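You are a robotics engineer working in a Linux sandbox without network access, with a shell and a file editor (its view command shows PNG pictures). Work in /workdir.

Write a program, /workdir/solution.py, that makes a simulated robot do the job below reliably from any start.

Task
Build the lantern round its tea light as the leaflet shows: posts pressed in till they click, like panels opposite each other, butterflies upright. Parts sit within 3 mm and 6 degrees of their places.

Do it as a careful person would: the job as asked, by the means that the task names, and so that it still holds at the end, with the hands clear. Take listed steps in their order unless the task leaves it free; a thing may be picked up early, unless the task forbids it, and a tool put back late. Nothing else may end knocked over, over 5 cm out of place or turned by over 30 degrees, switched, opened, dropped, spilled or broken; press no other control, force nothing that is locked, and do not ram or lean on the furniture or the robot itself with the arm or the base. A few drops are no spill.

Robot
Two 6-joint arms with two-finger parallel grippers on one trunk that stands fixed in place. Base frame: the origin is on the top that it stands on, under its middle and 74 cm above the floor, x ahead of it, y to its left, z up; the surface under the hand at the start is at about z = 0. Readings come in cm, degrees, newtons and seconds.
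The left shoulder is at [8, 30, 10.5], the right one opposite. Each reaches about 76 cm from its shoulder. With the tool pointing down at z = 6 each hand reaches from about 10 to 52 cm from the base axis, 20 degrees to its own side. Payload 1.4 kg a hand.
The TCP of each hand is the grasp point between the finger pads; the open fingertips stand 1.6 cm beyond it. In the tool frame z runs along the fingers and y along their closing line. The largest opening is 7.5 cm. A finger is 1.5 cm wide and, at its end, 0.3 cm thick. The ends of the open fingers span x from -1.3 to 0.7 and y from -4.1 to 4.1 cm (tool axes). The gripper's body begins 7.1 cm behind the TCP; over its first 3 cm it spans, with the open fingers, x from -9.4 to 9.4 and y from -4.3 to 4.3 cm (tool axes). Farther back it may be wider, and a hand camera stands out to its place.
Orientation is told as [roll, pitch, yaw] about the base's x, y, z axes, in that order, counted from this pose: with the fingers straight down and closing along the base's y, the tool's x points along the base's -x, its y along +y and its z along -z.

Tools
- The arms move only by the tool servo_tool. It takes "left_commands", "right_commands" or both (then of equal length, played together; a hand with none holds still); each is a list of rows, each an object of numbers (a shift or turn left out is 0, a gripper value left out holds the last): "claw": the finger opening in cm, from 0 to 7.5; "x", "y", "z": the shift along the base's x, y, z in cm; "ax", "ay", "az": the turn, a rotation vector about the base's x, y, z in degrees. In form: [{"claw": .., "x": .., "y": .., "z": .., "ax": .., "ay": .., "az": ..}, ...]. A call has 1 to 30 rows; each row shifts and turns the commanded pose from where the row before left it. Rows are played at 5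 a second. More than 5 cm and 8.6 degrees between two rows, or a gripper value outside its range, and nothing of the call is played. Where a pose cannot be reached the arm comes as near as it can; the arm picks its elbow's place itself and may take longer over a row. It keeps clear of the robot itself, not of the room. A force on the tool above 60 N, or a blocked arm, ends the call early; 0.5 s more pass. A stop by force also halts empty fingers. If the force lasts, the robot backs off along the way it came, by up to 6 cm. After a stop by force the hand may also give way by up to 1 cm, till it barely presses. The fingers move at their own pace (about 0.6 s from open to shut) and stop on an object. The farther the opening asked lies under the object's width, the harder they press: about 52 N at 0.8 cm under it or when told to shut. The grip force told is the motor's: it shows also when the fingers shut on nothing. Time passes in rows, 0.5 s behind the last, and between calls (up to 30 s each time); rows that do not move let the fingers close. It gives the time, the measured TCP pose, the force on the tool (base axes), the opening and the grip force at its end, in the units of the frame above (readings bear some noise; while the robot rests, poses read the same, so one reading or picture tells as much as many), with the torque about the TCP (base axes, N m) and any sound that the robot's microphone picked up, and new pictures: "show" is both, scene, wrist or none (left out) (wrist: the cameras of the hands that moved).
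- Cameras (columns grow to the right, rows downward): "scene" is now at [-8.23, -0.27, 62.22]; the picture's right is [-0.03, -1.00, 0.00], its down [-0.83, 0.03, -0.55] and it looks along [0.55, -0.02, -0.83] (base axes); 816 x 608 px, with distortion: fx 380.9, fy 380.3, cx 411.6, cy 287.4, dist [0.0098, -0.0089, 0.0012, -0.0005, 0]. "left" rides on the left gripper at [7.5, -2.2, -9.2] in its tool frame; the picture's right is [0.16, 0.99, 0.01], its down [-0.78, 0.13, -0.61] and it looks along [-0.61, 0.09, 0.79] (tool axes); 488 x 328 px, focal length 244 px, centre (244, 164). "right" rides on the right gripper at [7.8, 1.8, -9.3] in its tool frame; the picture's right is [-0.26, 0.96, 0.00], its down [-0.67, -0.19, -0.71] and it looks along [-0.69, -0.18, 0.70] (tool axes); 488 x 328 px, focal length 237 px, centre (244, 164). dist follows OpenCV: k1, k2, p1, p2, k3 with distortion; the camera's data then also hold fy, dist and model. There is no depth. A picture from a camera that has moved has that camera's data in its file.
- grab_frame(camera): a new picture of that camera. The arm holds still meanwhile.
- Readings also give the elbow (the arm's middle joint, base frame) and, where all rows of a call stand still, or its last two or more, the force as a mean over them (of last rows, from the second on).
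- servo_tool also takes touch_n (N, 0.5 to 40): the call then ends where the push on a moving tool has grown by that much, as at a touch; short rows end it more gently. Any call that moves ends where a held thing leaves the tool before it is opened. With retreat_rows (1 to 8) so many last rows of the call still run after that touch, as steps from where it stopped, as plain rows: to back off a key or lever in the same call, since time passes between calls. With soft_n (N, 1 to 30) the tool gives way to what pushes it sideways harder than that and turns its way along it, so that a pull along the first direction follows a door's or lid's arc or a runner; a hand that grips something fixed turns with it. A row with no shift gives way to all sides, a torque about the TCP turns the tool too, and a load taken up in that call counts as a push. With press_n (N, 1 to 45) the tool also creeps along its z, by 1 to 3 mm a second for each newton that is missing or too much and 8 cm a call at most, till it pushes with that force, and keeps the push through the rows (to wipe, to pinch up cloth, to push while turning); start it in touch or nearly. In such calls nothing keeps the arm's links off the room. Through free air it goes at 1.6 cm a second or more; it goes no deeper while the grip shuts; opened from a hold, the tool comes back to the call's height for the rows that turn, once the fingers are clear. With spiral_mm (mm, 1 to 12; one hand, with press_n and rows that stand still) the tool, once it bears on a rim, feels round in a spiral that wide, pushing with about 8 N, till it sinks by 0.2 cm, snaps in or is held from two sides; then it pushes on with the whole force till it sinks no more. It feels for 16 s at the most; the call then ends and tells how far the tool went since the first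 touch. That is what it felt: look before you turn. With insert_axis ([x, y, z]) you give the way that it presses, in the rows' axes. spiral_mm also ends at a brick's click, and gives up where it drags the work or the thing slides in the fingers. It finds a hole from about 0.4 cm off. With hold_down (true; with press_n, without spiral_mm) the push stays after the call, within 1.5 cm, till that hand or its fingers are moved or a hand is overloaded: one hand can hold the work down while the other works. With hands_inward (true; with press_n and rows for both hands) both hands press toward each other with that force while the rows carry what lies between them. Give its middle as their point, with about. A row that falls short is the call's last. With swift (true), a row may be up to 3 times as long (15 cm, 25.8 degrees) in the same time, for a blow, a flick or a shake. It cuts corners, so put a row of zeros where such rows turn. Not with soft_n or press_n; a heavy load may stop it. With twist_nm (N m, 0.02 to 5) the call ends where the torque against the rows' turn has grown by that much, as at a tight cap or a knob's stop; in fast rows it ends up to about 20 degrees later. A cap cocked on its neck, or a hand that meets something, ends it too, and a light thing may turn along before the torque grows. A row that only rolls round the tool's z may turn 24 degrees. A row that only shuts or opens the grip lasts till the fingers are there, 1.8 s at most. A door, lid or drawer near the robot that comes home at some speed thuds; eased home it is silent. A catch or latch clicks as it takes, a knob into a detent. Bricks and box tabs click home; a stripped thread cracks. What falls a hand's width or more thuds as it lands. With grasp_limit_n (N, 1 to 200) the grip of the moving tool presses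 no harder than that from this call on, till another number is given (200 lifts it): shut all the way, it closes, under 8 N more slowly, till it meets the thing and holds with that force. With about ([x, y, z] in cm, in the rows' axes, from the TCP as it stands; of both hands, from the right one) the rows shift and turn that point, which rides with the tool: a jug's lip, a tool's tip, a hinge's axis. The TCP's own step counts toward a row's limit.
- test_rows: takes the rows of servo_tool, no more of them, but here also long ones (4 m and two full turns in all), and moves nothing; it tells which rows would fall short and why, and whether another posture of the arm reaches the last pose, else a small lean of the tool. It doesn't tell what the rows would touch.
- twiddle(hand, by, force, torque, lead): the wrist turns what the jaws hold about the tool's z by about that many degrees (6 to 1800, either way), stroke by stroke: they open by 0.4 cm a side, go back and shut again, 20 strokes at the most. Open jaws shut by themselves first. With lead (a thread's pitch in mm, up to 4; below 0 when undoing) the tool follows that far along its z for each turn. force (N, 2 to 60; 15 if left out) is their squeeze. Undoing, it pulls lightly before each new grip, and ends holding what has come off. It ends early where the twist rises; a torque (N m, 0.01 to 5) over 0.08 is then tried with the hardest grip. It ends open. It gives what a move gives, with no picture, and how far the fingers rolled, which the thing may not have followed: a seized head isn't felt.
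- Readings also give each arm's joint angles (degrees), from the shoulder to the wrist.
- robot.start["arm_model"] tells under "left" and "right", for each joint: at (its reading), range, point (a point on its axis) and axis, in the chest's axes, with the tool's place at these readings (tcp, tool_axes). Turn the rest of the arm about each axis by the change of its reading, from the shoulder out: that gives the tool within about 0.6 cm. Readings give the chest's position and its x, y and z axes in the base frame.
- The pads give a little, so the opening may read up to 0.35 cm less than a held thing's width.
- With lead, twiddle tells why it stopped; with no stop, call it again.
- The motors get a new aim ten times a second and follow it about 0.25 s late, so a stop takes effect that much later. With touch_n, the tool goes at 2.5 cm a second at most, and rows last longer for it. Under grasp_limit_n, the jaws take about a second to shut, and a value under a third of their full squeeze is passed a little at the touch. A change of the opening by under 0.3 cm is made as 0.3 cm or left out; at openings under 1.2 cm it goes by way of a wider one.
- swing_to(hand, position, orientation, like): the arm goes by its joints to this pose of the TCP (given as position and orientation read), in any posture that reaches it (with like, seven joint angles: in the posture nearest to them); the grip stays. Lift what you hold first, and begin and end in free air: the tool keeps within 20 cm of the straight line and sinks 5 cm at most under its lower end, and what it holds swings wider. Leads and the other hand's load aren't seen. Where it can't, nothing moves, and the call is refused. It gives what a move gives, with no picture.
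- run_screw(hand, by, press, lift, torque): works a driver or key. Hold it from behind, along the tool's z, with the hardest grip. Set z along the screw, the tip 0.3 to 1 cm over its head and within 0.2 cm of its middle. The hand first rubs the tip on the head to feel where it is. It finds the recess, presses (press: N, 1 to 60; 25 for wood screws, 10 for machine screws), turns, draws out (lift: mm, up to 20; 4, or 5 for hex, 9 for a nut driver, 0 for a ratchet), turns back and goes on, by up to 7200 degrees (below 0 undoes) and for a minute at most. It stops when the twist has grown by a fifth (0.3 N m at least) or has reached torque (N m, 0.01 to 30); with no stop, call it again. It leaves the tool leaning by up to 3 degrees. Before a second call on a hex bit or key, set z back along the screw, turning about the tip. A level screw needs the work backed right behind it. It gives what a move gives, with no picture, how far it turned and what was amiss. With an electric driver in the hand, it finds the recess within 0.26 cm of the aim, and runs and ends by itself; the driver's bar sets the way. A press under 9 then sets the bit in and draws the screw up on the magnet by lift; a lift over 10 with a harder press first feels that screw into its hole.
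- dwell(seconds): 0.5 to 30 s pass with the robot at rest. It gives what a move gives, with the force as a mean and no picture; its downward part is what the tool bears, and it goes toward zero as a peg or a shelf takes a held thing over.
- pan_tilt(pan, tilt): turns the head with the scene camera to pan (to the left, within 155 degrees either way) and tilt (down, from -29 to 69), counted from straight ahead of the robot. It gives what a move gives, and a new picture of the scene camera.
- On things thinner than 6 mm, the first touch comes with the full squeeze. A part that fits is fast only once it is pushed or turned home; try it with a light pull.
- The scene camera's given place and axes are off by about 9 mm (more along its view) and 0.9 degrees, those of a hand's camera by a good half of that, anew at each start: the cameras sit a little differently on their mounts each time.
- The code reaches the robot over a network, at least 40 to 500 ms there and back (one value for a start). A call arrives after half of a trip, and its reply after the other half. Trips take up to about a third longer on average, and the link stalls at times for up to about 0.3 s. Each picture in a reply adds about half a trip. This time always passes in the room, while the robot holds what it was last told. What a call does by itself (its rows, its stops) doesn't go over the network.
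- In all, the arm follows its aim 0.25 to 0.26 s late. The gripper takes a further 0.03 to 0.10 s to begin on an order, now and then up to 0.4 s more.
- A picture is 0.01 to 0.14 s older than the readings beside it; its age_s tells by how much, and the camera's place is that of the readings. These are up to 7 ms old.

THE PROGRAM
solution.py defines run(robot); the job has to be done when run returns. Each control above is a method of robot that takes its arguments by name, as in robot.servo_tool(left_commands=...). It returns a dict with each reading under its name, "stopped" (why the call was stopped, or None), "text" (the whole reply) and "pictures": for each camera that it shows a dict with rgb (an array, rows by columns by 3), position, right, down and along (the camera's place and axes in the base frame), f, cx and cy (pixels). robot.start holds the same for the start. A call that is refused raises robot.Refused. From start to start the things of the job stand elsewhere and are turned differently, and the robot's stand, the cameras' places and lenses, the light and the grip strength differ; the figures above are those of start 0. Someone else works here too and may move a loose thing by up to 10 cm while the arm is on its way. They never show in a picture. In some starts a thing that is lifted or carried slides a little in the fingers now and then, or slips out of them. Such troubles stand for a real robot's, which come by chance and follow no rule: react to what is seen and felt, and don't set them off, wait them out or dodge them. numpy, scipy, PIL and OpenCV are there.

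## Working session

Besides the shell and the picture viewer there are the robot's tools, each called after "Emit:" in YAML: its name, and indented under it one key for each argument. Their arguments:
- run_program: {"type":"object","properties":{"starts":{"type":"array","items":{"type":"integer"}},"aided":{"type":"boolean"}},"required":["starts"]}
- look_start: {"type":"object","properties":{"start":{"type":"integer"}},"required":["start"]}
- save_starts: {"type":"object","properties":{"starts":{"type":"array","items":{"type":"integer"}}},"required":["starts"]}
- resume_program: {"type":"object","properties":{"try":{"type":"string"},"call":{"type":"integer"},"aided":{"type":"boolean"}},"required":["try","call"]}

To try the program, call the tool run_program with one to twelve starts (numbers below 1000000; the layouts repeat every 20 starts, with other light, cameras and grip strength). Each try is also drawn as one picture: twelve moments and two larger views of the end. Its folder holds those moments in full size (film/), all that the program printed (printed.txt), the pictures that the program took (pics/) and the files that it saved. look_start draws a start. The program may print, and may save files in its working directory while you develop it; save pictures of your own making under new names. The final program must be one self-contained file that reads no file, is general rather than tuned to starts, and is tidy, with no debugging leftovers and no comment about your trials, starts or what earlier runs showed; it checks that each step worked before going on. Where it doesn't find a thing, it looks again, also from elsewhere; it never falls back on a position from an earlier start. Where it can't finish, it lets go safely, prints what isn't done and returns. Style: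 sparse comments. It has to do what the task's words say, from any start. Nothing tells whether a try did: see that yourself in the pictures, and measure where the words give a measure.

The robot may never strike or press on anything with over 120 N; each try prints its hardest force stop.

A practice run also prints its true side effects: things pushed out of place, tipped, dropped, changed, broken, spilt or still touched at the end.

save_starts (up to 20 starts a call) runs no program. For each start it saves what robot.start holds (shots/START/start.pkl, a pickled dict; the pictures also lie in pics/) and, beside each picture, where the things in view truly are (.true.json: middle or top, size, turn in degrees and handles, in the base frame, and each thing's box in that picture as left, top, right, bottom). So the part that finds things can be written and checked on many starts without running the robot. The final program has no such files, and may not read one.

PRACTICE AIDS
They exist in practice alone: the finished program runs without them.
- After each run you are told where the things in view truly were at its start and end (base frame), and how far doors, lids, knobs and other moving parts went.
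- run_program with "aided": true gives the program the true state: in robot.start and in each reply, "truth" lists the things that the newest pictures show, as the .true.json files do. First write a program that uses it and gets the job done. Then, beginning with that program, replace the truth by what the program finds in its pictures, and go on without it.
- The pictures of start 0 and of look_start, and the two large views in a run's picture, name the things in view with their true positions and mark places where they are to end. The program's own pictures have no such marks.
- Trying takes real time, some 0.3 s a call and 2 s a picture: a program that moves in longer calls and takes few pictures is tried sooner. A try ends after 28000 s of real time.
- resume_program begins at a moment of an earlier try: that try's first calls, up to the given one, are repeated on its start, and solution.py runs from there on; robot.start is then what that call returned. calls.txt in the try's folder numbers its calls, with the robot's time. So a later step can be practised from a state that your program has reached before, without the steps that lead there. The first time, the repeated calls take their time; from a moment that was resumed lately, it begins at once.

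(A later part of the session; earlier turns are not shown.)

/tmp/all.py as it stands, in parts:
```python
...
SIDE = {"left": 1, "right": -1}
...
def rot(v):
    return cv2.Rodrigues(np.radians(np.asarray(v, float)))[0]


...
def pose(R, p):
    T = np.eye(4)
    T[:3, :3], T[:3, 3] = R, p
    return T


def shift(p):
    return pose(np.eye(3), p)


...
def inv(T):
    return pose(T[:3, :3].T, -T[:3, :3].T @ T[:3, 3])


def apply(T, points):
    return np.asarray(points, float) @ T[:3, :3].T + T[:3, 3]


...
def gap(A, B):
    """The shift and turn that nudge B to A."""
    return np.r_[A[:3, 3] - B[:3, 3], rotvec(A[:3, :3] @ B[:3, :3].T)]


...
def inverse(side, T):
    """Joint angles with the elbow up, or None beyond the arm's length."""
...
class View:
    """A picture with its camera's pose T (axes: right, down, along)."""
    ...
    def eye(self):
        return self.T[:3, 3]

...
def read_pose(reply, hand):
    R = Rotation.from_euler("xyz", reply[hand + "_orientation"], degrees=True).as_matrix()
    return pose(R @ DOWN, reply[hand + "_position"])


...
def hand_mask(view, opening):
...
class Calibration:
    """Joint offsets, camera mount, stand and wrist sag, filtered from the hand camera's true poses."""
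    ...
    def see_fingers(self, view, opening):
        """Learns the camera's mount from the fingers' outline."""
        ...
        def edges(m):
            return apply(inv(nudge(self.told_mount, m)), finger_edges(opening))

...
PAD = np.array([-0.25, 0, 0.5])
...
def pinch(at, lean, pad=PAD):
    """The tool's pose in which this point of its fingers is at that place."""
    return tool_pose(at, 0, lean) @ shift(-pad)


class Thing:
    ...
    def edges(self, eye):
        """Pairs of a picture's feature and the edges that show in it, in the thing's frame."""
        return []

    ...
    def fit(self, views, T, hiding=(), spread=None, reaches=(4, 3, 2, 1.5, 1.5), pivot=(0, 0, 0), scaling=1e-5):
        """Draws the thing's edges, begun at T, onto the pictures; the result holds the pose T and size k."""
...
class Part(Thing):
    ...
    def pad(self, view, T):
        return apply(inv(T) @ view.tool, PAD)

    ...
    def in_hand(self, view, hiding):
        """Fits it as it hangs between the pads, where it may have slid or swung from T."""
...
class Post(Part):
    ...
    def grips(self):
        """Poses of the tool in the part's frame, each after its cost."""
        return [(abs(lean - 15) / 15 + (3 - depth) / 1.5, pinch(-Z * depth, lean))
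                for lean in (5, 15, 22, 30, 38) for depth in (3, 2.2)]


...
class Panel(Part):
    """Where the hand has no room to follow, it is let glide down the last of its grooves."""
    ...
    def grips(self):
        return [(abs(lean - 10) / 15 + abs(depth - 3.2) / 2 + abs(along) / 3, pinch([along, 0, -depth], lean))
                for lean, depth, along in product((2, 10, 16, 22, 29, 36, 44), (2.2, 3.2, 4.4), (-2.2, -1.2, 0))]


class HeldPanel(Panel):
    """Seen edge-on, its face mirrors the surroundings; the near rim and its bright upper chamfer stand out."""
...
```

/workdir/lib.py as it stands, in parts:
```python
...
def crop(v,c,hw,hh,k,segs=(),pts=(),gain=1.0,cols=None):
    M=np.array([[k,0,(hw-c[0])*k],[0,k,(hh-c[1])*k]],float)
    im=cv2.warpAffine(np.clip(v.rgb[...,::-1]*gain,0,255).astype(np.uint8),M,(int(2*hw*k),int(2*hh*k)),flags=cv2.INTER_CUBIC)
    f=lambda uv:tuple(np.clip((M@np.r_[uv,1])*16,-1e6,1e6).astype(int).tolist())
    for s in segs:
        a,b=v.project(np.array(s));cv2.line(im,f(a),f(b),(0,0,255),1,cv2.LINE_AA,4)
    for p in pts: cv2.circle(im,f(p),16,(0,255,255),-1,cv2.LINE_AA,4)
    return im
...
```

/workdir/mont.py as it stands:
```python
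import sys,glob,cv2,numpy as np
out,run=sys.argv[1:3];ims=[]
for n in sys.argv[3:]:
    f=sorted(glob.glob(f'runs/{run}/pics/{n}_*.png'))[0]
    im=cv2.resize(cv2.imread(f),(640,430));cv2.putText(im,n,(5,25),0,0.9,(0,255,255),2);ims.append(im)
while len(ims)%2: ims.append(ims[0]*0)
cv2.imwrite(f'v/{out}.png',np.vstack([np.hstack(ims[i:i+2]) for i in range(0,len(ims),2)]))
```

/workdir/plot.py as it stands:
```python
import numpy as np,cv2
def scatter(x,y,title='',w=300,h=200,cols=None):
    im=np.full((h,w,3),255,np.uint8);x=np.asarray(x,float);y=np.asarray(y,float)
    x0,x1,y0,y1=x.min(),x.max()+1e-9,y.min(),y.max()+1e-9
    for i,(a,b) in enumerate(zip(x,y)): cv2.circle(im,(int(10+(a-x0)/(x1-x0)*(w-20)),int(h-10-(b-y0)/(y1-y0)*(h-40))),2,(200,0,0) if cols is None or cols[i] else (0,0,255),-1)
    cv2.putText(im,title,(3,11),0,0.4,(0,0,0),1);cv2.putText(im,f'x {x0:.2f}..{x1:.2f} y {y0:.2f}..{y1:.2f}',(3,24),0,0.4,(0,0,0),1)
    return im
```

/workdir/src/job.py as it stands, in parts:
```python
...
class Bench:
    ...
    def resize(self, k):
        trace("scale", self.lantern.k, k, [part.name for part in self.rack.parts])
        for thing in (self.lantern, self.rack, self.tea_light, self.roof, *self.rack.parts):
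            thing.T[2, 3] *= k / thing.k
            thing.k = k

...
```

View /workdir/v/m127.png

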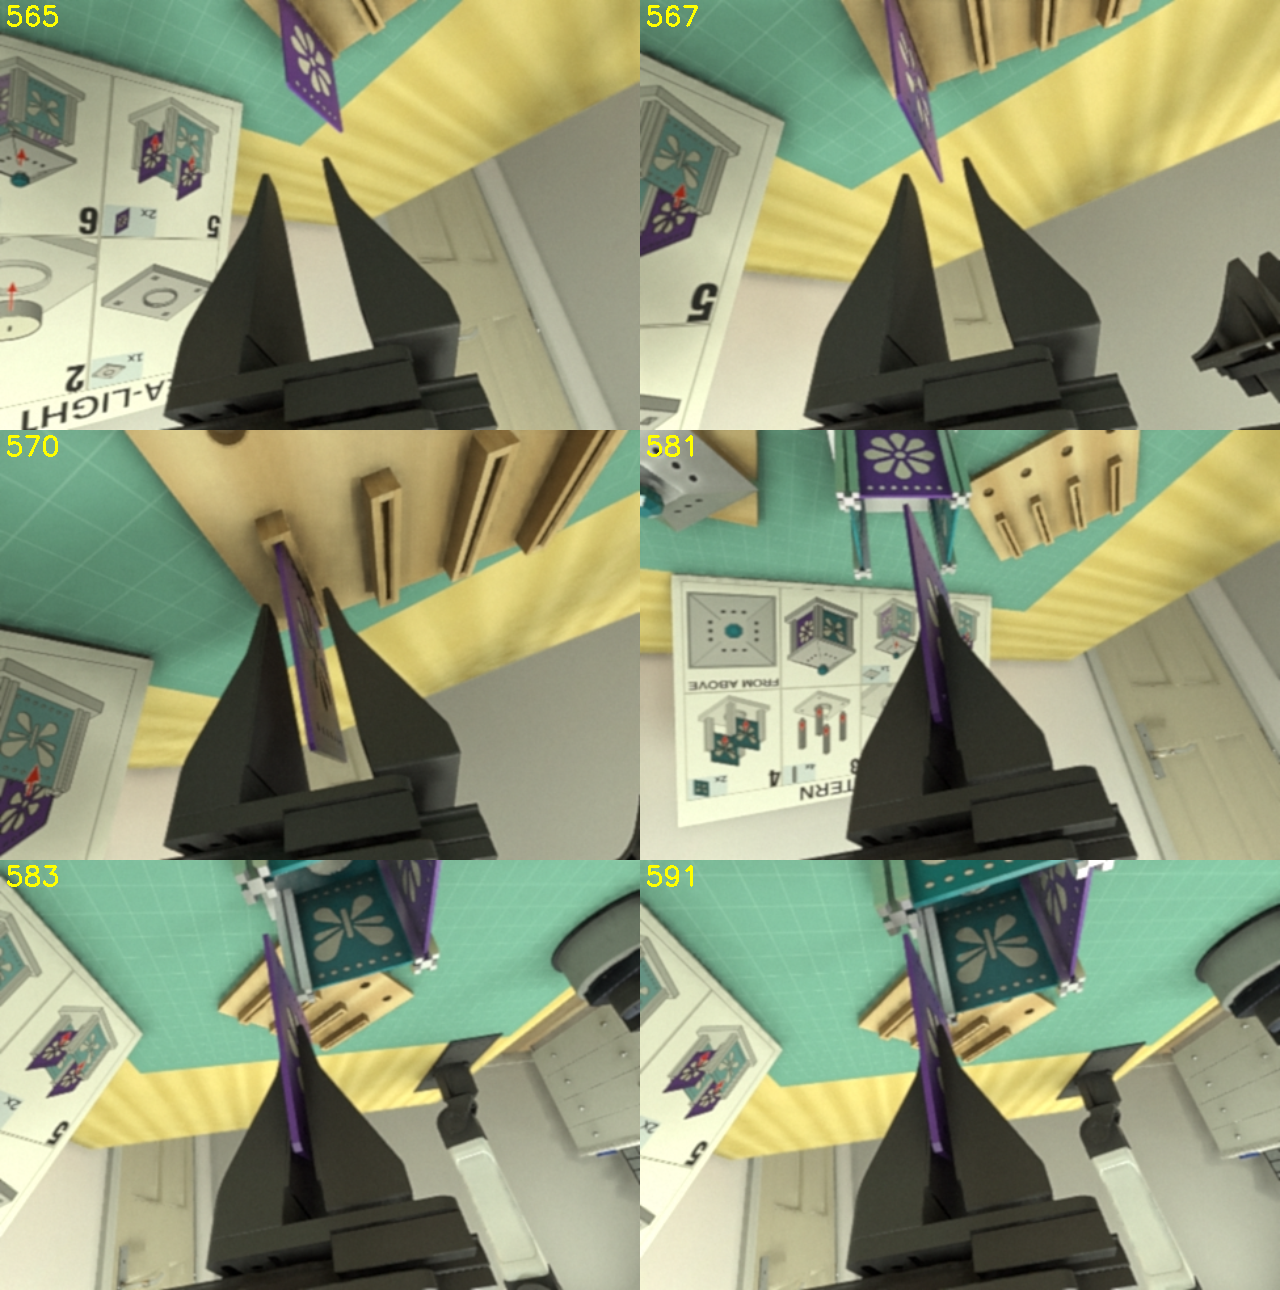

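View /workdir/v/m129.png

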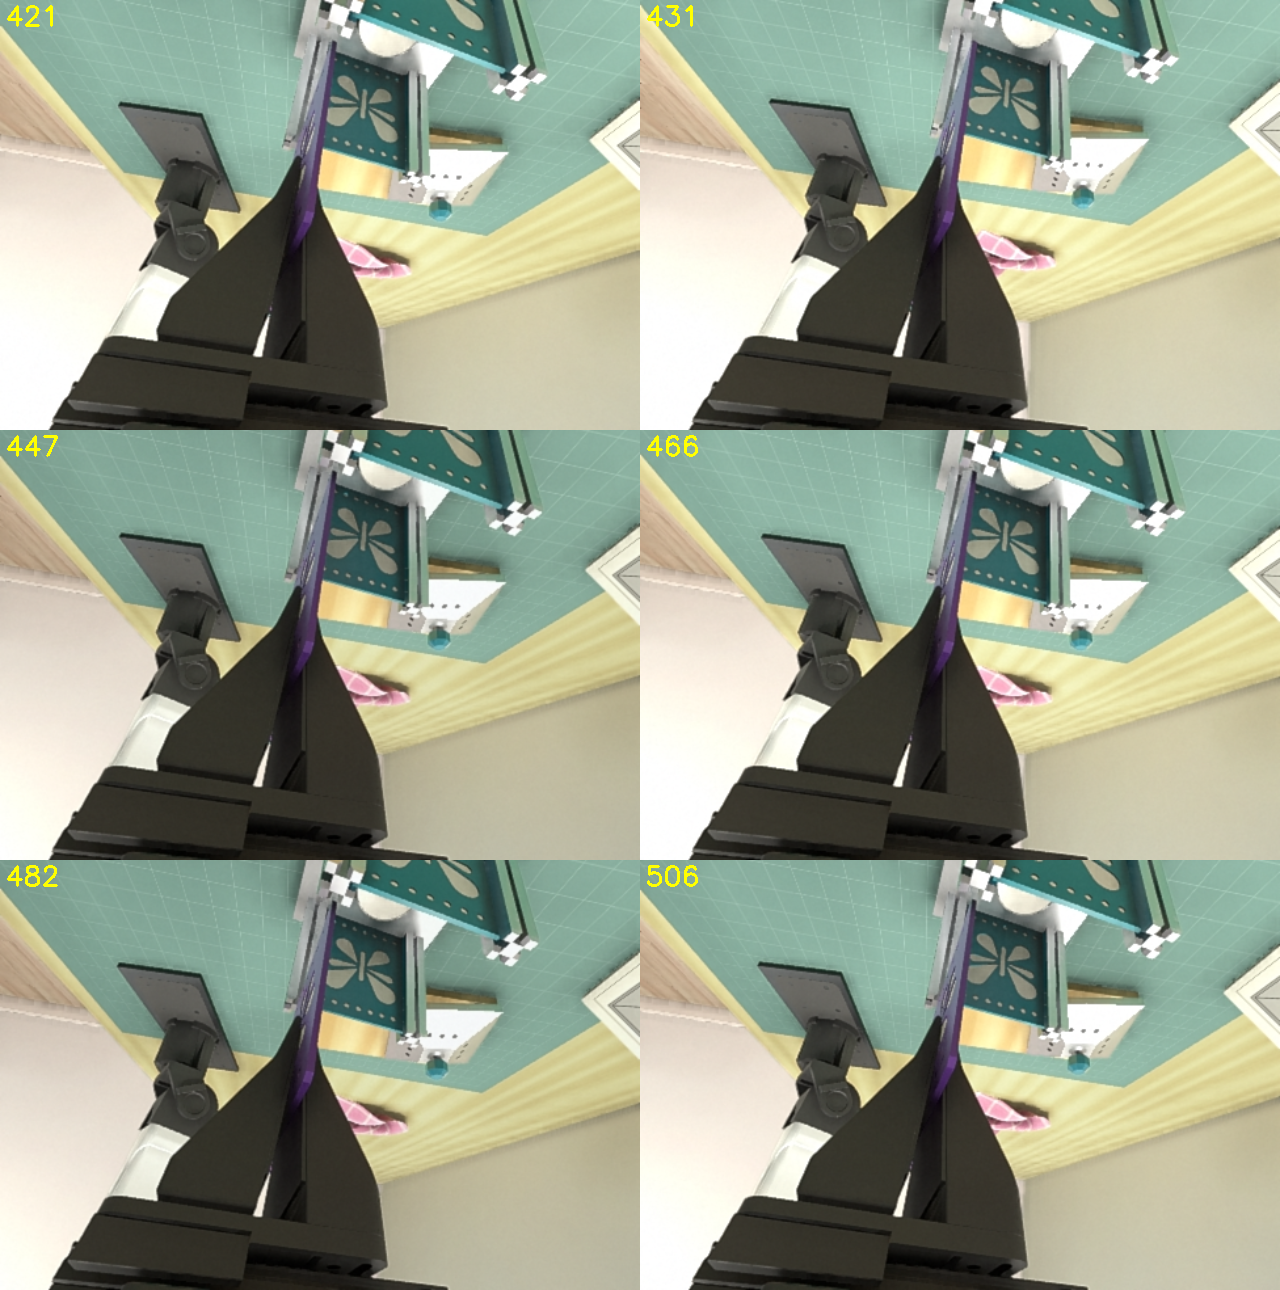

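```bash
cd /workdir && cat > mont2.py <<'EOF'
import sys,glob,cv2,numpy as np
out,run=sys.argv[1:3];x0,y0,x1,y1,k=map(int,sys.argv[3].split(','));ims=[]
for n in sys.argv[4:]:
    f=sorted(glob.glob(f'runs/{run}/pics/{n}_*.png'))[0]
    im=cv2.resize(cv2.imread(f)[y0:y1,x0:x1],None,fx=k,fy=k,interpolation=cv2.INTER_CUBIC);cv2.putText(im,n,(5,25),0,0.9,(0,0,255),2);ims.append(im)
cv2.imwrite(f'v/{out}.png',np.hstack(ims))
EOF
python3 mont2.py a 032_start129 205,0,285,215,4 356 358 374 381 397;  python3 mont.py b 032_start129 343 346 356 358; cat lib.py | head -60; cat seg.sh; cat build.sh
```

```text
exec(''.join(open(f'/workdir/src/{n}.py').read() for n in ('kin','view','calib','fit','things','arm','job','dev')))
import pickle,time,json,glob,os,sys
from mont import mont
from plot import scatter
np.set_printoptions(linewidth=200,suppress=True,precision=2)
def mk(o):
    v=View(o['pic']);v.T=o['T']
    if 'mount' in o: v.tool=o['T']@inv(o['mount'])
    return v
def crop(v,c,hw,hh,k,segs=(),pts=(),gain=1.0,cols=None):
    M=np.array([[k,0,(hw-c[0])*k],[0,k,(hh-c[1])*k]],float)
    im=cv2.warpAffine(np.clip(v.rgb[...,::-1]*gain,0,255).astype(np.uint8),M,(int(2*hw*k),int(2*hh*k)),flags=cv2.INTER_CUBIC)
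    f=lambda uv:tuple(np.clip((M@np.r_[uv,1])*16,-1e6,1e6).astype(int).tolist())
    for s in segs:
        a,b=v.project(np.array(s));cv2.line(im,f(a),f(b),(0,0,255),1,cv2.LINE_AA,4)
    for p in pts: cv2.circle(im,f(p),16,(0,255,255),-1,cv2.LINE_AA,4)
    return im
def scene(s):
    st=pickle.load(open(f'/workdir/shots/{s}/start.pkl','rb'));v=View(st['pictures']['scene']);g=Grid(v);M=upright([0,0,0],g.heading());v.T=M@g.locate(inv(M)@v.T)[0]
    return v,json.load(open(f'/workdir/shots/{s}/pics/000_scene.true.json'))['things']
SHOTS=sorted(int(d) for d in os.listdir('/workdir/shots') if os.path.exists(f'/workdir/shots/{d}/start.pkl'))
#!/bin/bash
# seg.sh run from to [exclude-pattern]
awk "/^view $2 /{p=1} /^view $3 /{p=0} p" runs/$1/out.txt | grep -v "^play${4:+\\|$4}" | sed -E 's/ +/ /g; s/\[ /[/g' | cut -c1-130 | awk '/^view/{printf "\n%s%s%s ",$2,substr($3,1,1),($4=="True"?"":"?");next} {printf "%s; ",$0}'; echo
#!/bin/bash
cd /workdir
cat src/{kin,view,calib,fit,things,arm,job}.py > /tmp/all.py
if [ "$1" = final ]; then grep -vE '^\s*trace(_[a-z]+)?\(' /tmp/all.py > solution.py; else cat /tmp/all.py src/dev.py ${1:+src/$1.py} > solution.py; fi
python3 -c "import solution" && wc -l solution.py
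```

View /workdir/v/a.png

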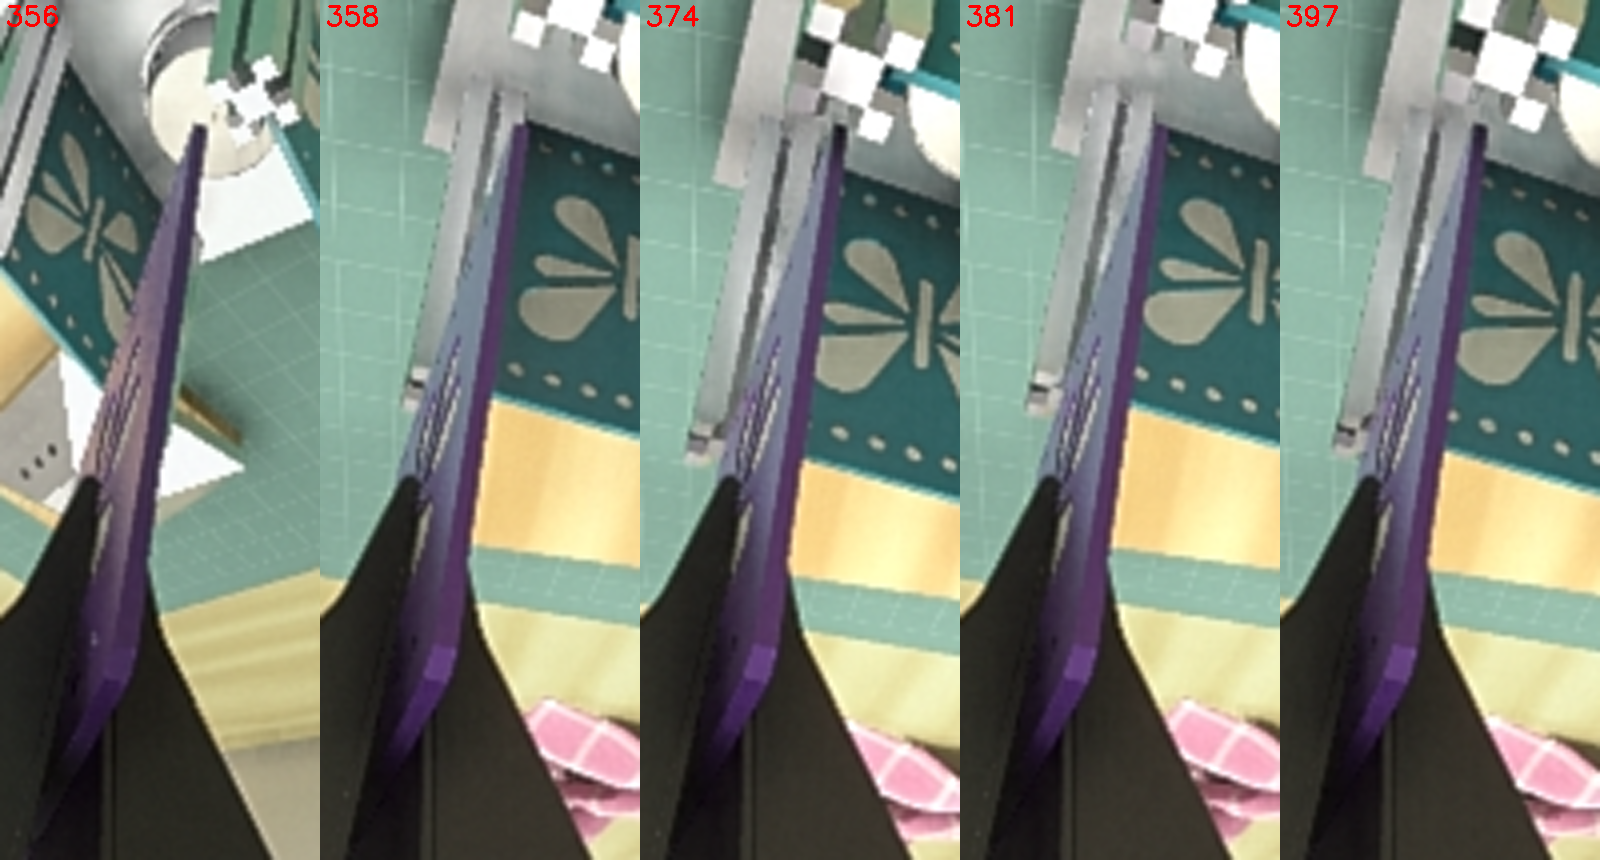

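View /workdir/v/b.png

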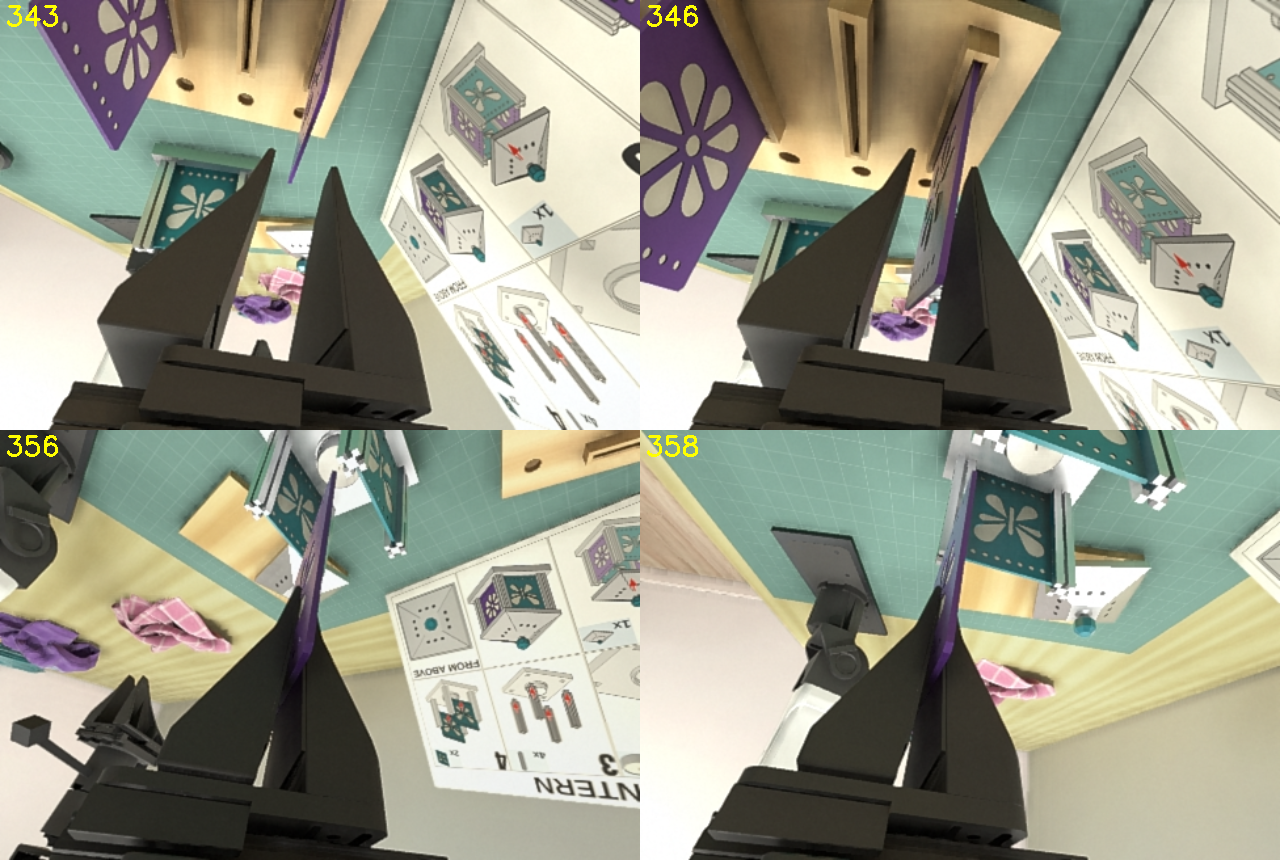

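```bash
cd /workdir && mv mont.py mont1.py && sed -i '/^from mont import mont/d' lib.py && cat > t70.py <<'EOF'
from lib import *
import scipy.optimize as so
def load(run,n):
    f=sorted(glob.glob(f'runs/{run}/pics/{n:03d}_*.png'))[0]
    p=json.load(open(f[:-4]+'.json'));p['rgb']=cv2.imread(f)[...,::-1].copy();return View(p)
def setup(run,hand,n0,n1,k,colour,lean,depth,along):
    m=[[0.16,0.99,0.01],[-0.78,0.13,-0.61],[-0.61,0.09,0.79]] if hand=='left' else [[-0.26,0.96,0],[-0.67,-0.19,-0.71],[-0.69,-0.18,0.70]]
    st=pickle.load(open(f'shots/{run.split("start")[1]}/start.pkl','rb'))
    cal=Calibration(SIDE[hand],inv(read_pose(st,hand))@View(st['pictures'][hand]).told)
    for n in (n0,n1): cal.see_fingers(load(run,n),2.3)
    return cal
if __name__=='__main__':
    run='032_start129';cal=setup(run,'left',343,346,1.04,'purple',0,0,0);print(cal.x[6:12])
    for n in (343,346,356,358,374,381):
        v=load(run,n);T=v.told@inv(cal.told_mount);print(n,T[:3,3],np.degrees(np.arccos(-T[2,2])),inverse(1,T))
EOF
ls shots | tr '\n' ' '
```

```text
0 1 10 11 12 13 14 15 16 17 19 2 20 21 22 23 24 25 26 27 28 29 3 30 31 32 33 34 35 36 37 39 4 40 41 42 43 44 45 46 47 48 49 5 50 51 52 53 54 55 56 57 6 7 8 9 
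```

Emit:
save_starts:
  starts: [127,129]

```text
shots/127: start.pkl, pics/000_scene.true.json, pics/000_right.true.json, pics/000_left.true.json
shots/129: start.pkl, pics/000_scene.true.json, pics/000_right.true.json, pics/000_left.true.json
```

```bash
cd /workdir && cat >> t70.py <<'EOF'
    k=1.035
    def prep(n,opening):
        v=load(run,n);v.T,v.tool=cal.mount,np.eye(4);v.hidden=hand_mask(v,opening);return v
    v=prep(346,2.3);P=Panel(np.eye(4),k,'purple');res=[]
    for e,g in P.grips():
        f=P.fit([v],inv(g),spread=(0.2,0.3,0.1,1,0.5,1));res.append((f.share,g,f))
    res.sort(key=lambda r:-r[0])
    for s,g,f in res[:3]: print(s,apply(g,PAD),np.degrees(np.arcsin(g[0,2])),f.x)
    grasp=inv(res[0][1]);ims=[];slid=0
    for n in (356,358,374,381,397):
        v=prep(n,0.2);H=HeldPanel(grasp@shift(Z*slid),k,'purple');f=H.in_hand(v,[])
        d=gap(inv(grasp)@f.T,np.eye(4));print(n,f.share,f.count,d)
        if abs(d[2]-slid)>0.2: slid=d[2]
        segs=[s[:2] for _,e in H.edges(apply(inv(f.T),v.eye)/k) for s in apply(f.T,e*k)]
        ims.append(crop(v,(245,107),40,107,4,segs,gain=1.3))
    cv2.imwrite('v/a.png',np.hstack(ims))
EOF
python3 t70.py
```

```text
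[-0.53  0.37  0.11  0.13 -0.26 -0.08]
343 [38.85 13.36 11.39] 23.248540368129504 [ 23.13  17.23  86.42  71.55  67.22 -85.47]
346 [39.07 12.87  4.88] 23.422051710180455 [ 23.69  19.27  98.69  56.38  67.23 -84.57]
356 [22.51 -0.55 21.63] 20.01964613422937 [60.85 11.42 70.62 78.02 88.16 -0.97]
358 [22.98 -4.05 16.77] 21.31274963422181 [ 61.14  18.31  72.98  73.77  74.63 -42.06]
374 [23.37 -4.02 15.42] 21.1103729233146 [ 60.63  18.27  76.13  70.83  74.75 -41.85]
381 [23.28 -4.04 16.63] 21.521573904965052 [ 60.58  18.66  72.85  73.77  74.13 -42.96]
0.5973154362416108 [ 0.   0.  -4.4] 22.0 [ 0.05  0.12  0.01  0.15 -0.12 -0.25  1.03]
0.5474452554744526 [ 0.   0.  -4.4] 29.000000000000004 [ 0.12  0.19  0.08 -0.6  -0.23 -0.51  1.03]
0.5157232704402516 [ 0.   0.  -4.4] 16.0 [-0.02  0.05  0.    0.93  0.21  0.    1.04]
356 0.6093023255813953 131 [-0.02  0.14 -0.36 -1.42 -0.19  0.35]
358 0.5953488372093023 128 [-0.02  0.11 -0.37 -1.19 -0.14  0.16]
374 0.6604651162790698 142 [-0.02  0.12 -0.35 -1.29 -0.17  0.23]
381 0.6139534883720931 132 [-0.02  0.12 -0.36 -1.23 -0.15  0.21]
397 0.6372093023255814 137 [-0.02  0.11 -0.36 -1.25 -0.15  0.01]
```

View /workdir/v/a.png

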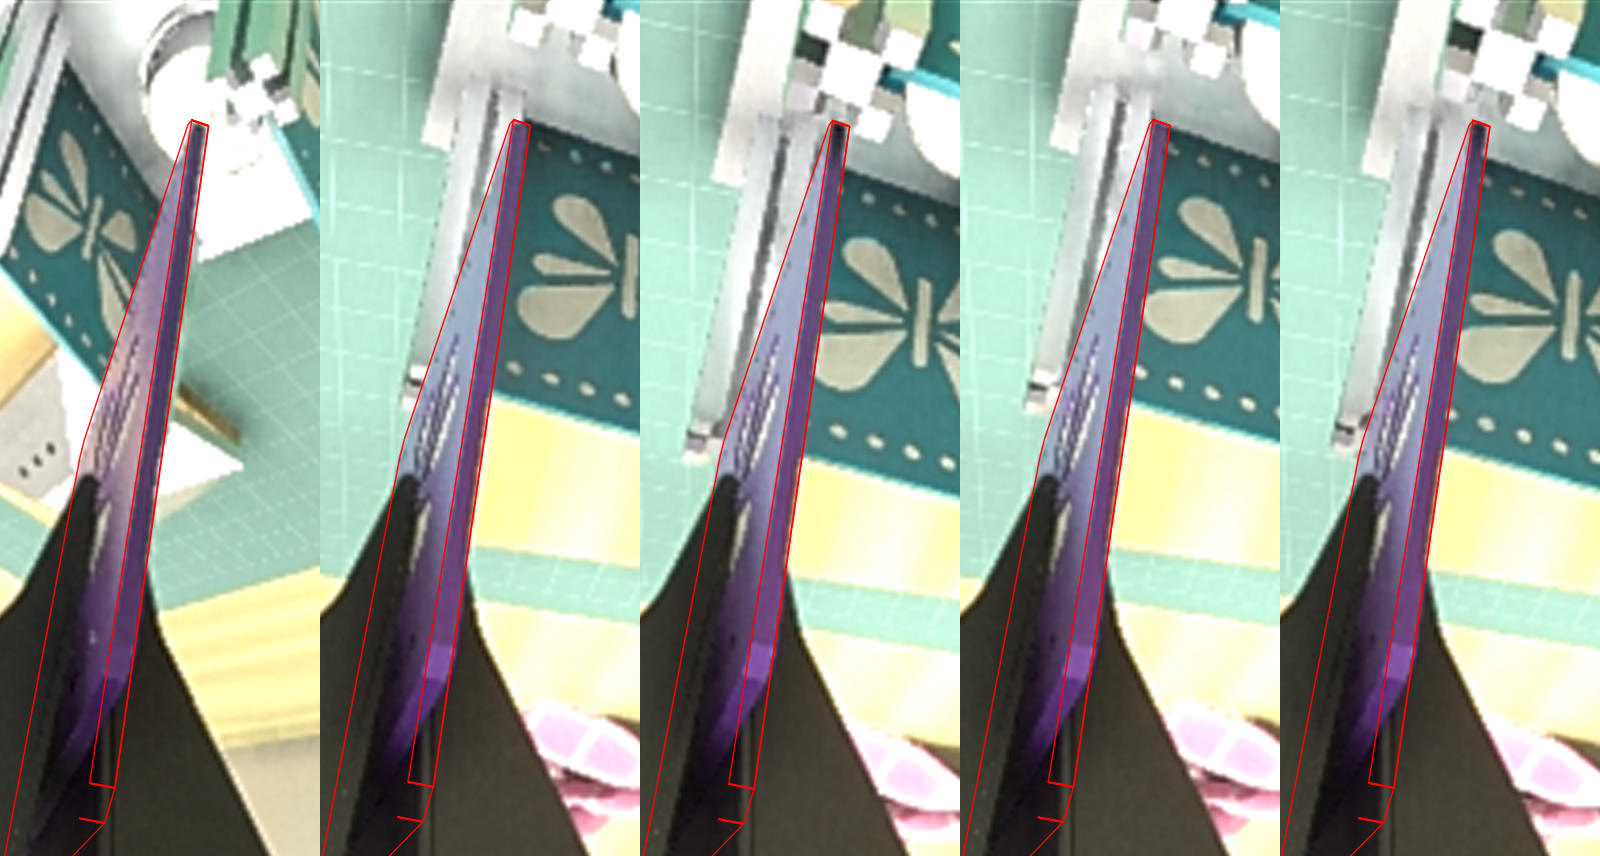

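```bash
cd /workdir && cat > t71.py <<'EOF'
from t70 import *
run='032_start129';hand='left';k=1.035
st=pickle.load(open('shots/129/start.pkl','rb'))
cal=Calibration(1,inv(read_pose(st,hand))@View(st['pictures'][hand]).told)
for n in (203,206,208,210): cal.see_fingers(load(run,n),7.5);print(cal.x[6:12])
def prep(n,opening):
    v=load(run,n);v.T,v.tool=cal.mount,np.eye(4);v.hidden=hand_mask(v,opening);return v
def segs(H,T,v): return [s[:2] for _,e in H.edges(apply(inv(T),v.eye)/k) for s in apply(T,e*k)]
if __name__=='__main__':
    v=prep(346,2.3);P=HeldPanel(np.eye(4),k,'purple');res=[]
    for e,g in P.grips():
        for dy in (-0.3,0,0.3):
            f=P.fit([v],shift(Y*dy)@inv(g),spread=(0.15,0.3,0.15,1,0.5,1));res.append((f.share,g,f))
    res.sort(key=lambda r:-r[0])
    for s,g,f in res[:6]: print(s,apply(g,PAD),np.degrees(np.arcsin(g[0,2])),f.x)
    ims=[crop(v,(245,125),40,125,4,segs(P,res[0][2].T,v),gain=1.3)]
    grasp=inv(res[0][1]);slid=0
    for n in (356,358,374):
        v=prep(n,0.2);H=HeldPanel(grasp@shift(Z*slid),k,'purple');f=H.in_hand(v,[])
        d=gap(inv(grasp)@f.T,np.eye(4));print(n,f.share,f.count,d)
        if abs(d[2]-slid)>0.2: slid=d[2]
        ims.append(crop(v,(245,125),40,125,4,segs(H,f.T,v),gain=1.3))
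        out=[]
        for dx in np.arange(-1,1.01,0.2):
            for dz in np.arange(-2.4,0.3,0.2):
                f=H.fit([v],grasp@shift([dx,0,dz]),[],(0.15,0.04,0.2,0.4,0.3,0.5),pivot=H.pad(v,grasp));out.append((f.share,gap(inv(grasp)@f.T,np.eye(4))))
        out.sort(key=lambda r:-r[0])
        for o in out[:4]: print('   ',o)
    cv2.imwrite('v/a.png',np.hstack(ims))
EOF
python3 t71.py
```

```text
[-0.47  0.37  0.04  0.18 -0.23 -0.17]
[-0.47  0.37  0.04  0.18 -0.27 -0.19]
[-0.47  0.36  0.04  0.17 -0.26 -0.22]
[-0.47  0.36  0.04  0.17 -0.28 -0.21]
0.6666666666666666 [ 0.   0.  -4.4] 36.0 [ 0.43  0.08  0.16 -2.24 -0.77 -0.82  1.03]
0.658008658008658 [-1.2  0.  -3.2] 29.000000000000004 [ 0.25  0.12  0.29 -1.16 -0.36 -1.12  1.03]
0.6531531531531531 [-2.2  0.  -3.2] 29.000000000000004 [-0.25  0.18 -0.18 -1.23  0.09 -1.38  1.04]
0.6467889908256881 [-1.2  0.  -3.2] 36.0 [ 0.39  0.21  0.46 -2.28 -0.55 -1.29  1.03]
0.6438356164383562 [-2.2  0.  -2.2] 29.000000000000004 [ 0.23  0.24  0.29 -1.16 -0.37 -1.65  1.03]
0.6388888888888888 [-1.2  0.  -4.4] 16.0 [ 0.02 -0.06  0.01  0.87  0.01 -0.98  1.03]
356 0.3392857142857143 57 [-0.01  0.09 -0.08 -1.33 -0.08  0.1 ]
    (np.float64(0.3575757575757576), array([ 0.79,  0.16, -0.8 , -1.3 , -0.11, -0.15]))
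    (np.float64(0.3567251461988304), array([-0.16,  0.09,  0.04, -1.46, -0.09,  0.11]))
    (np.float64(0.3532934131736527), array([ 0.08,  0.12, -0.18, -1.49, -0.11,  0.04]))
    (np.float64(0.3515151515151515), array([ 0.47,  0.14, -0.52, -1.34, -0.1 , -0.04]))
358 0.36257309941520466 62 [-0.03  0.14 -0.15 -1.53 -0.15  0.05]
    (np.float64(0.43636363636363634), array([ 0.8 ,  0.27, -0.91, -2.29, -0.22, -0.58]))
    (np.float64(0.4308510638297872), array([ 0.73,  0.28, -1.83, -2.91, -0.27, -0.29]))
    (np.float64(0.4270833333333333), array([-0.13,  0.19, -2.  , -3.02, -0.26,  0.46]))
    (np.float64(0.42424242424242425), array([ 0.87,  0.26, -0.96, -2.19, -0.21, -0.61]))
374 0.4177215189873418 66 [-0.02  0.18  0.36 -1.98 -0.16 -0.27]
    (np.float64(0.43037974683544306), array([ 0.14,  0.2 ,  0.23, -2.14, -0.18, -0.43]))
    (np.float64(0.40764331210191085), array([ 0.21,  0.19,  0.18, -1.94, -0.16, -0.51]))
    (np.float64(0.40119760479041916), array([ 1.07,  0.03, -1.37,  0.04, -0.02,  0.46]))
    (np.float64(0.39520958083832336), array([ 1.01,  0.03, -1.31, -0.01, -0.02,  0.51]))
```

View /workdir/v/a.png

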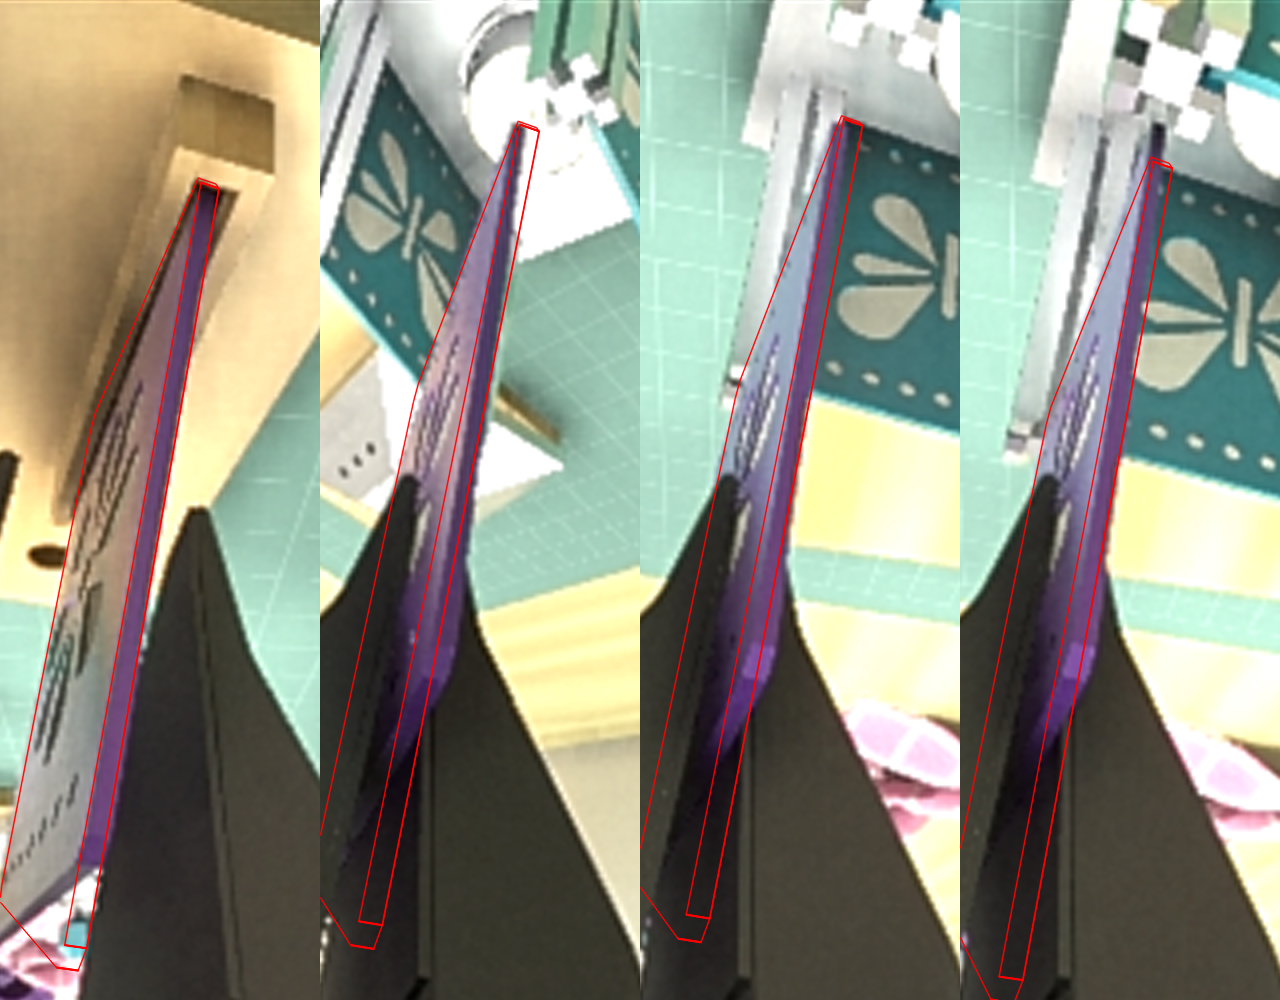

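```bash
cd /workdir && sed -i 's/    res.sort(key=lambda r:-r\[0\])$/    res.sort(key=lambda r:-r[0]+0.3*norm(r[2].x[[0,2]]))/' t71.py && python3 t71.py | tail -22
```

```text
[-0.47  0.36  0.04  0.17 -0.28 -0.21]
0.6388888888888888 [-1.2  0.  -4.4] 16.0 [ 0.02 -0.06  0.01  0.87  0.01 -0.98  1.03]
0.6323529411764706 [ 0.   0.  -4.4] 22.0 [ 0.06 -0.14  0.01 -0.09 -0.58 -0.21  1.03]
0.6196581196581197 [-1.2  0.  -4.4] 22.0 [-0.01  0.01  0.06 -0.07  0.11 -0.99  1.04]
0.6234309623430963 [-2.2  0.  -2.2] 22.0 [-0.07  0.14 -0.03 -0.11  0.14 -1.46  1.04]
0.631578947368421 [-1.2  0.  -3.2] 22.0 [ 0.07  0.02  0.08 -0.11  0.   -0.94  1.03]
0.6116504854368932 [-2.2  0.  -3.2] 36.0 [-0.04  0.27  0.02 -2.34 -0.16 -1.65  1.04]
356 0.14705882352941177 25 [-0.03  0.05 -0.08 -0.59 -0.04 -0.09]
    (np.float64(0.7874396135265701), array([-1.03,  0.09, -1.2 , -0.5 , -0.11,  0.09]))
    (np.float64(0.7874396135265701), array([-1.04,  0.08, -1.19, -0.5 , -0.17,  0.09]))
    (np.float64(0.7871287128712872), array([-0.97,  0.1 , -1.25, -0.54,  0.12,  0.1 ]))
    (np.float64(0.782608695652174), array([-1.01,  0.09, -1.22, -0.51, -0.05,  0.09]))
358 0.18235294117647058 31 [-0.03  0.05 -0.09 -0.64 -0.04 -0.22]
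    (np.float64(0.8415841584158416), array([-0.97,  0.08, -1.25, -0.35,  0.15, -0.16]))
    (np.float64(0.8405797101449275), array([-1.  ,  0.07, -1.22, -0.32, -0.  , -0.17]))
    (np.float64(0.8366336633663366), array([-0.98,  0.07, -1.24, -0.33,  0.09, -0.17]))
    (np.float64(0.8366336633663366), array([-0.99,  0.07, -1.23, -0.33,  0.02, -0.16]))
374 0.18823529411764706 32 [-0.03  0.06 -0.13 -0.68 -0.04 -0.07]
    (np.float64(0.9033816425120773), array([-1.03,  0.09, -1.2 , -0.44, -0.12,  0.05]))
    (np.float64(0.8985507246376812), array([-1.  ,  0.09, -1.22, -0.45, -0.03,  0.05]))
    (np.float64(0.8960396039603961), array([-0.96,  0.1 , -1.26, -0.49,  0.15,  0.04]))
    (np.float64(0.8960396039603961), array([-0.97,  0.1 , -1.26, -0.48,  0.11,  0.02]))
```

View /workdir/v/a.png

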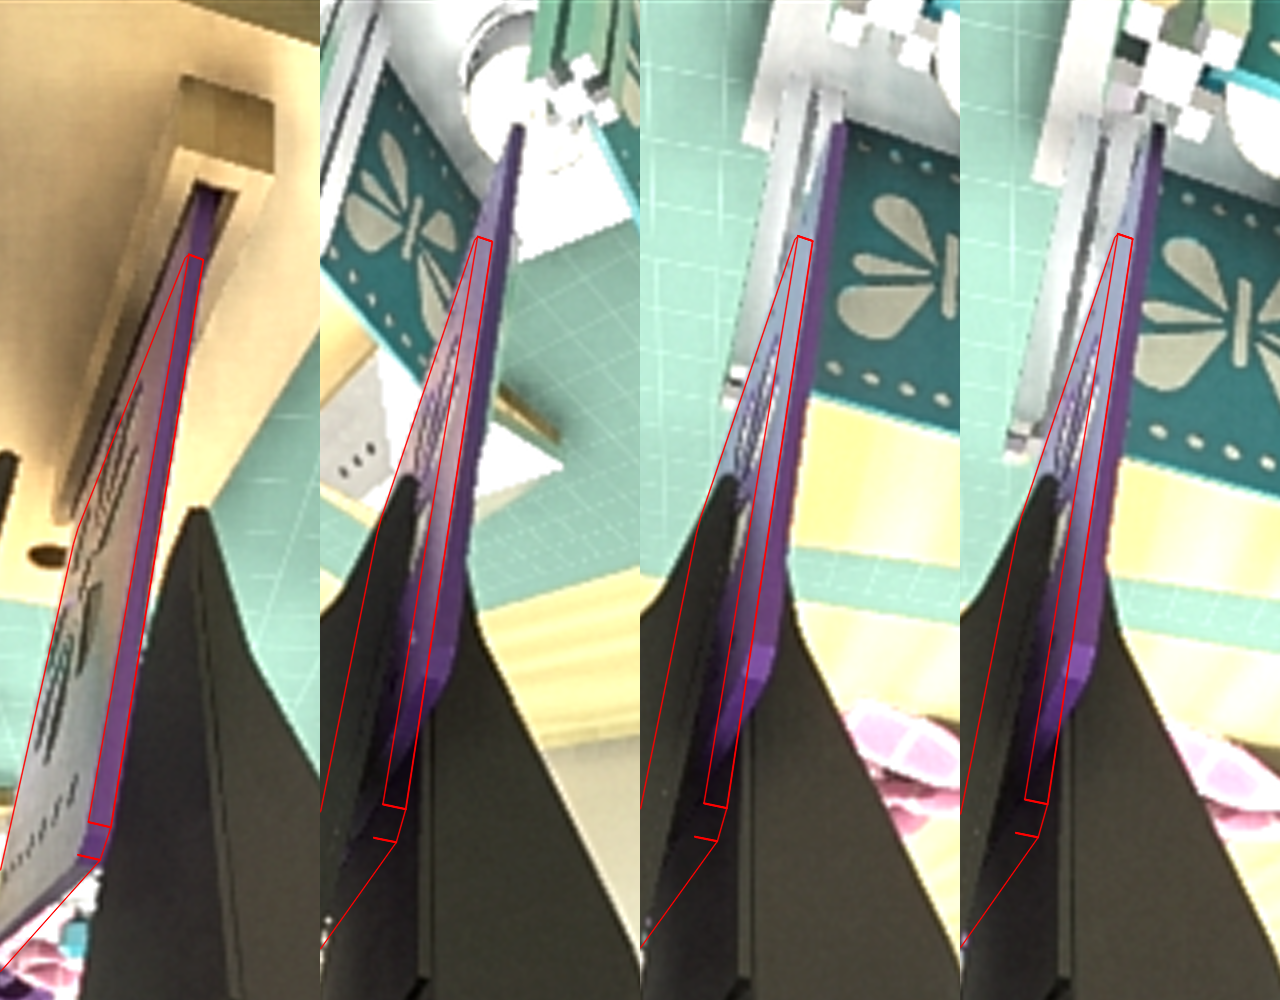

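```bash
cd /workdir && cat > t72.py <<'EOF'
from t71 import *
grasp=inv(pinch([0,0,-4.4],22));H=HeldPanel(grasp,k,'purple')
v=prep(346,2.3);ims=[crop(v,(245,125),40,125,4,segs(H,shift(-Y*0.12)@grasp,v),gain=1.3)]
for n in (356,358,374):
    v=prep(n,0.2);out=[]
    for a in (-12,-8,-4,0,4,8,12):
        o=[]
        for dx in np.arange(-1.2,1.3,0.3):
            for dz in np.arange(-2.1,0.1,0.3):
                T=grasp@shift([0,0,-4.4])@pose(rot(Y*a),0)@shift([dx,0,dz+4.4])
                f=H.fit([v],T,[],(0.15,0.04,0.2,0.4,0.3,0.5),pivot=H.pad(v,T));o.append((f.share,H.pad(v,f.T),gap(inv(grasp)@f.T,np.eye(4))[3:],f.T))
        o.sort(key=lambda r:-r[0]);print(n,a,*o[0][:3]);out.append(o[0])
    ims.append(crop(v,(245,125),40,125,4,segs(H,max(out,key=first)[3],v),gain=1.3))
cv2.imwrite('v/a.png',np.hstack(ims))
EOF
python3 t72.py | tail -21
```

```text
356 -12 0.8099547511312217 [ 0.55  0.09 -4.18] [  0.38 -11.11  -0.09]
356 -8 0.8181818181818182 [ 0.15  0.01 -3.61] [-0.13 -8.27 -0.02]
356 -4 0.7562189054726368 [-0.48 -0.11 -2.88] [-0.78 -4.24  0.01]
356 0 0.700507614213198 [-0.97 -0.17 -2.54] [-1.49 -0.23 -0.63]
356 4 0.7010309278350515 [-0.7  -0.13 -3.25] [-2.06  3.73 -0.37]
356 8 0.6333333333333333 [-0.44 -0.09 -3.75] [-2.43  7.74 -0.2 ]
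356 12 0.42105263157894735 [-0.24 -0.04 -4.07] [-1.86 11.83  0.04]
358 -12 0.8733031674208145 [ 0.55  0.09 -4.18] [  0.48 -11.06  -0.19]
358 -8 0.8767123287671232 [ 0.13  0.01 -3.56] [-0.01 -8.01 -0.19]
358 -4 0.8159203980099502 [-0.46 -0.1  -2.89] [-0.55 -4.34 -0.2 ]
358 0 0.7602040816326531 [-0.84 -0.18 -2.72] [-1.19 -0.19 -0.08]
358 4 0.6989247311827957 [-1.08 -0.21 -2.72] [-1.71  3.65 -0.21]
358 8 0.615819209039548 [-0.85 -0.16 -3.29] [-2.23  7.67 -0.25]
358 12 0.43820224719101125 [ 0.26 -0.02 -4.51] [-2.24 11.76  0.59]
374 -12 0.8918918918918919 [ 0.62  0.09 -4.29] [  0.5  -11.57  -0.01]
374 -8 0.9223744292237442 [ 0.08 -0.   -3.52] [-0.14 -7.9  -0.1 ]
374 -4 0.8545454545454545 [-0.02 -0.07 -3.13] [-0.74 -4.27  0.65]
374 0 0.806930693069307 [-0.58 -0.16 -2.57] [-1.21 -0.66  0.57]
374 4 0.7083333333333334 [-0.99 -0.2  -2.88] [-1.8   3.66 -0.18]
374 8 0.6726190476190477 [-0.71 -0.14 -3.91] [-2.47  7.71 -0.28]
374 12 0.5246913580246914 [-0.27 -0.06 -4.51] [-2.49 11.77 -0.08]
```

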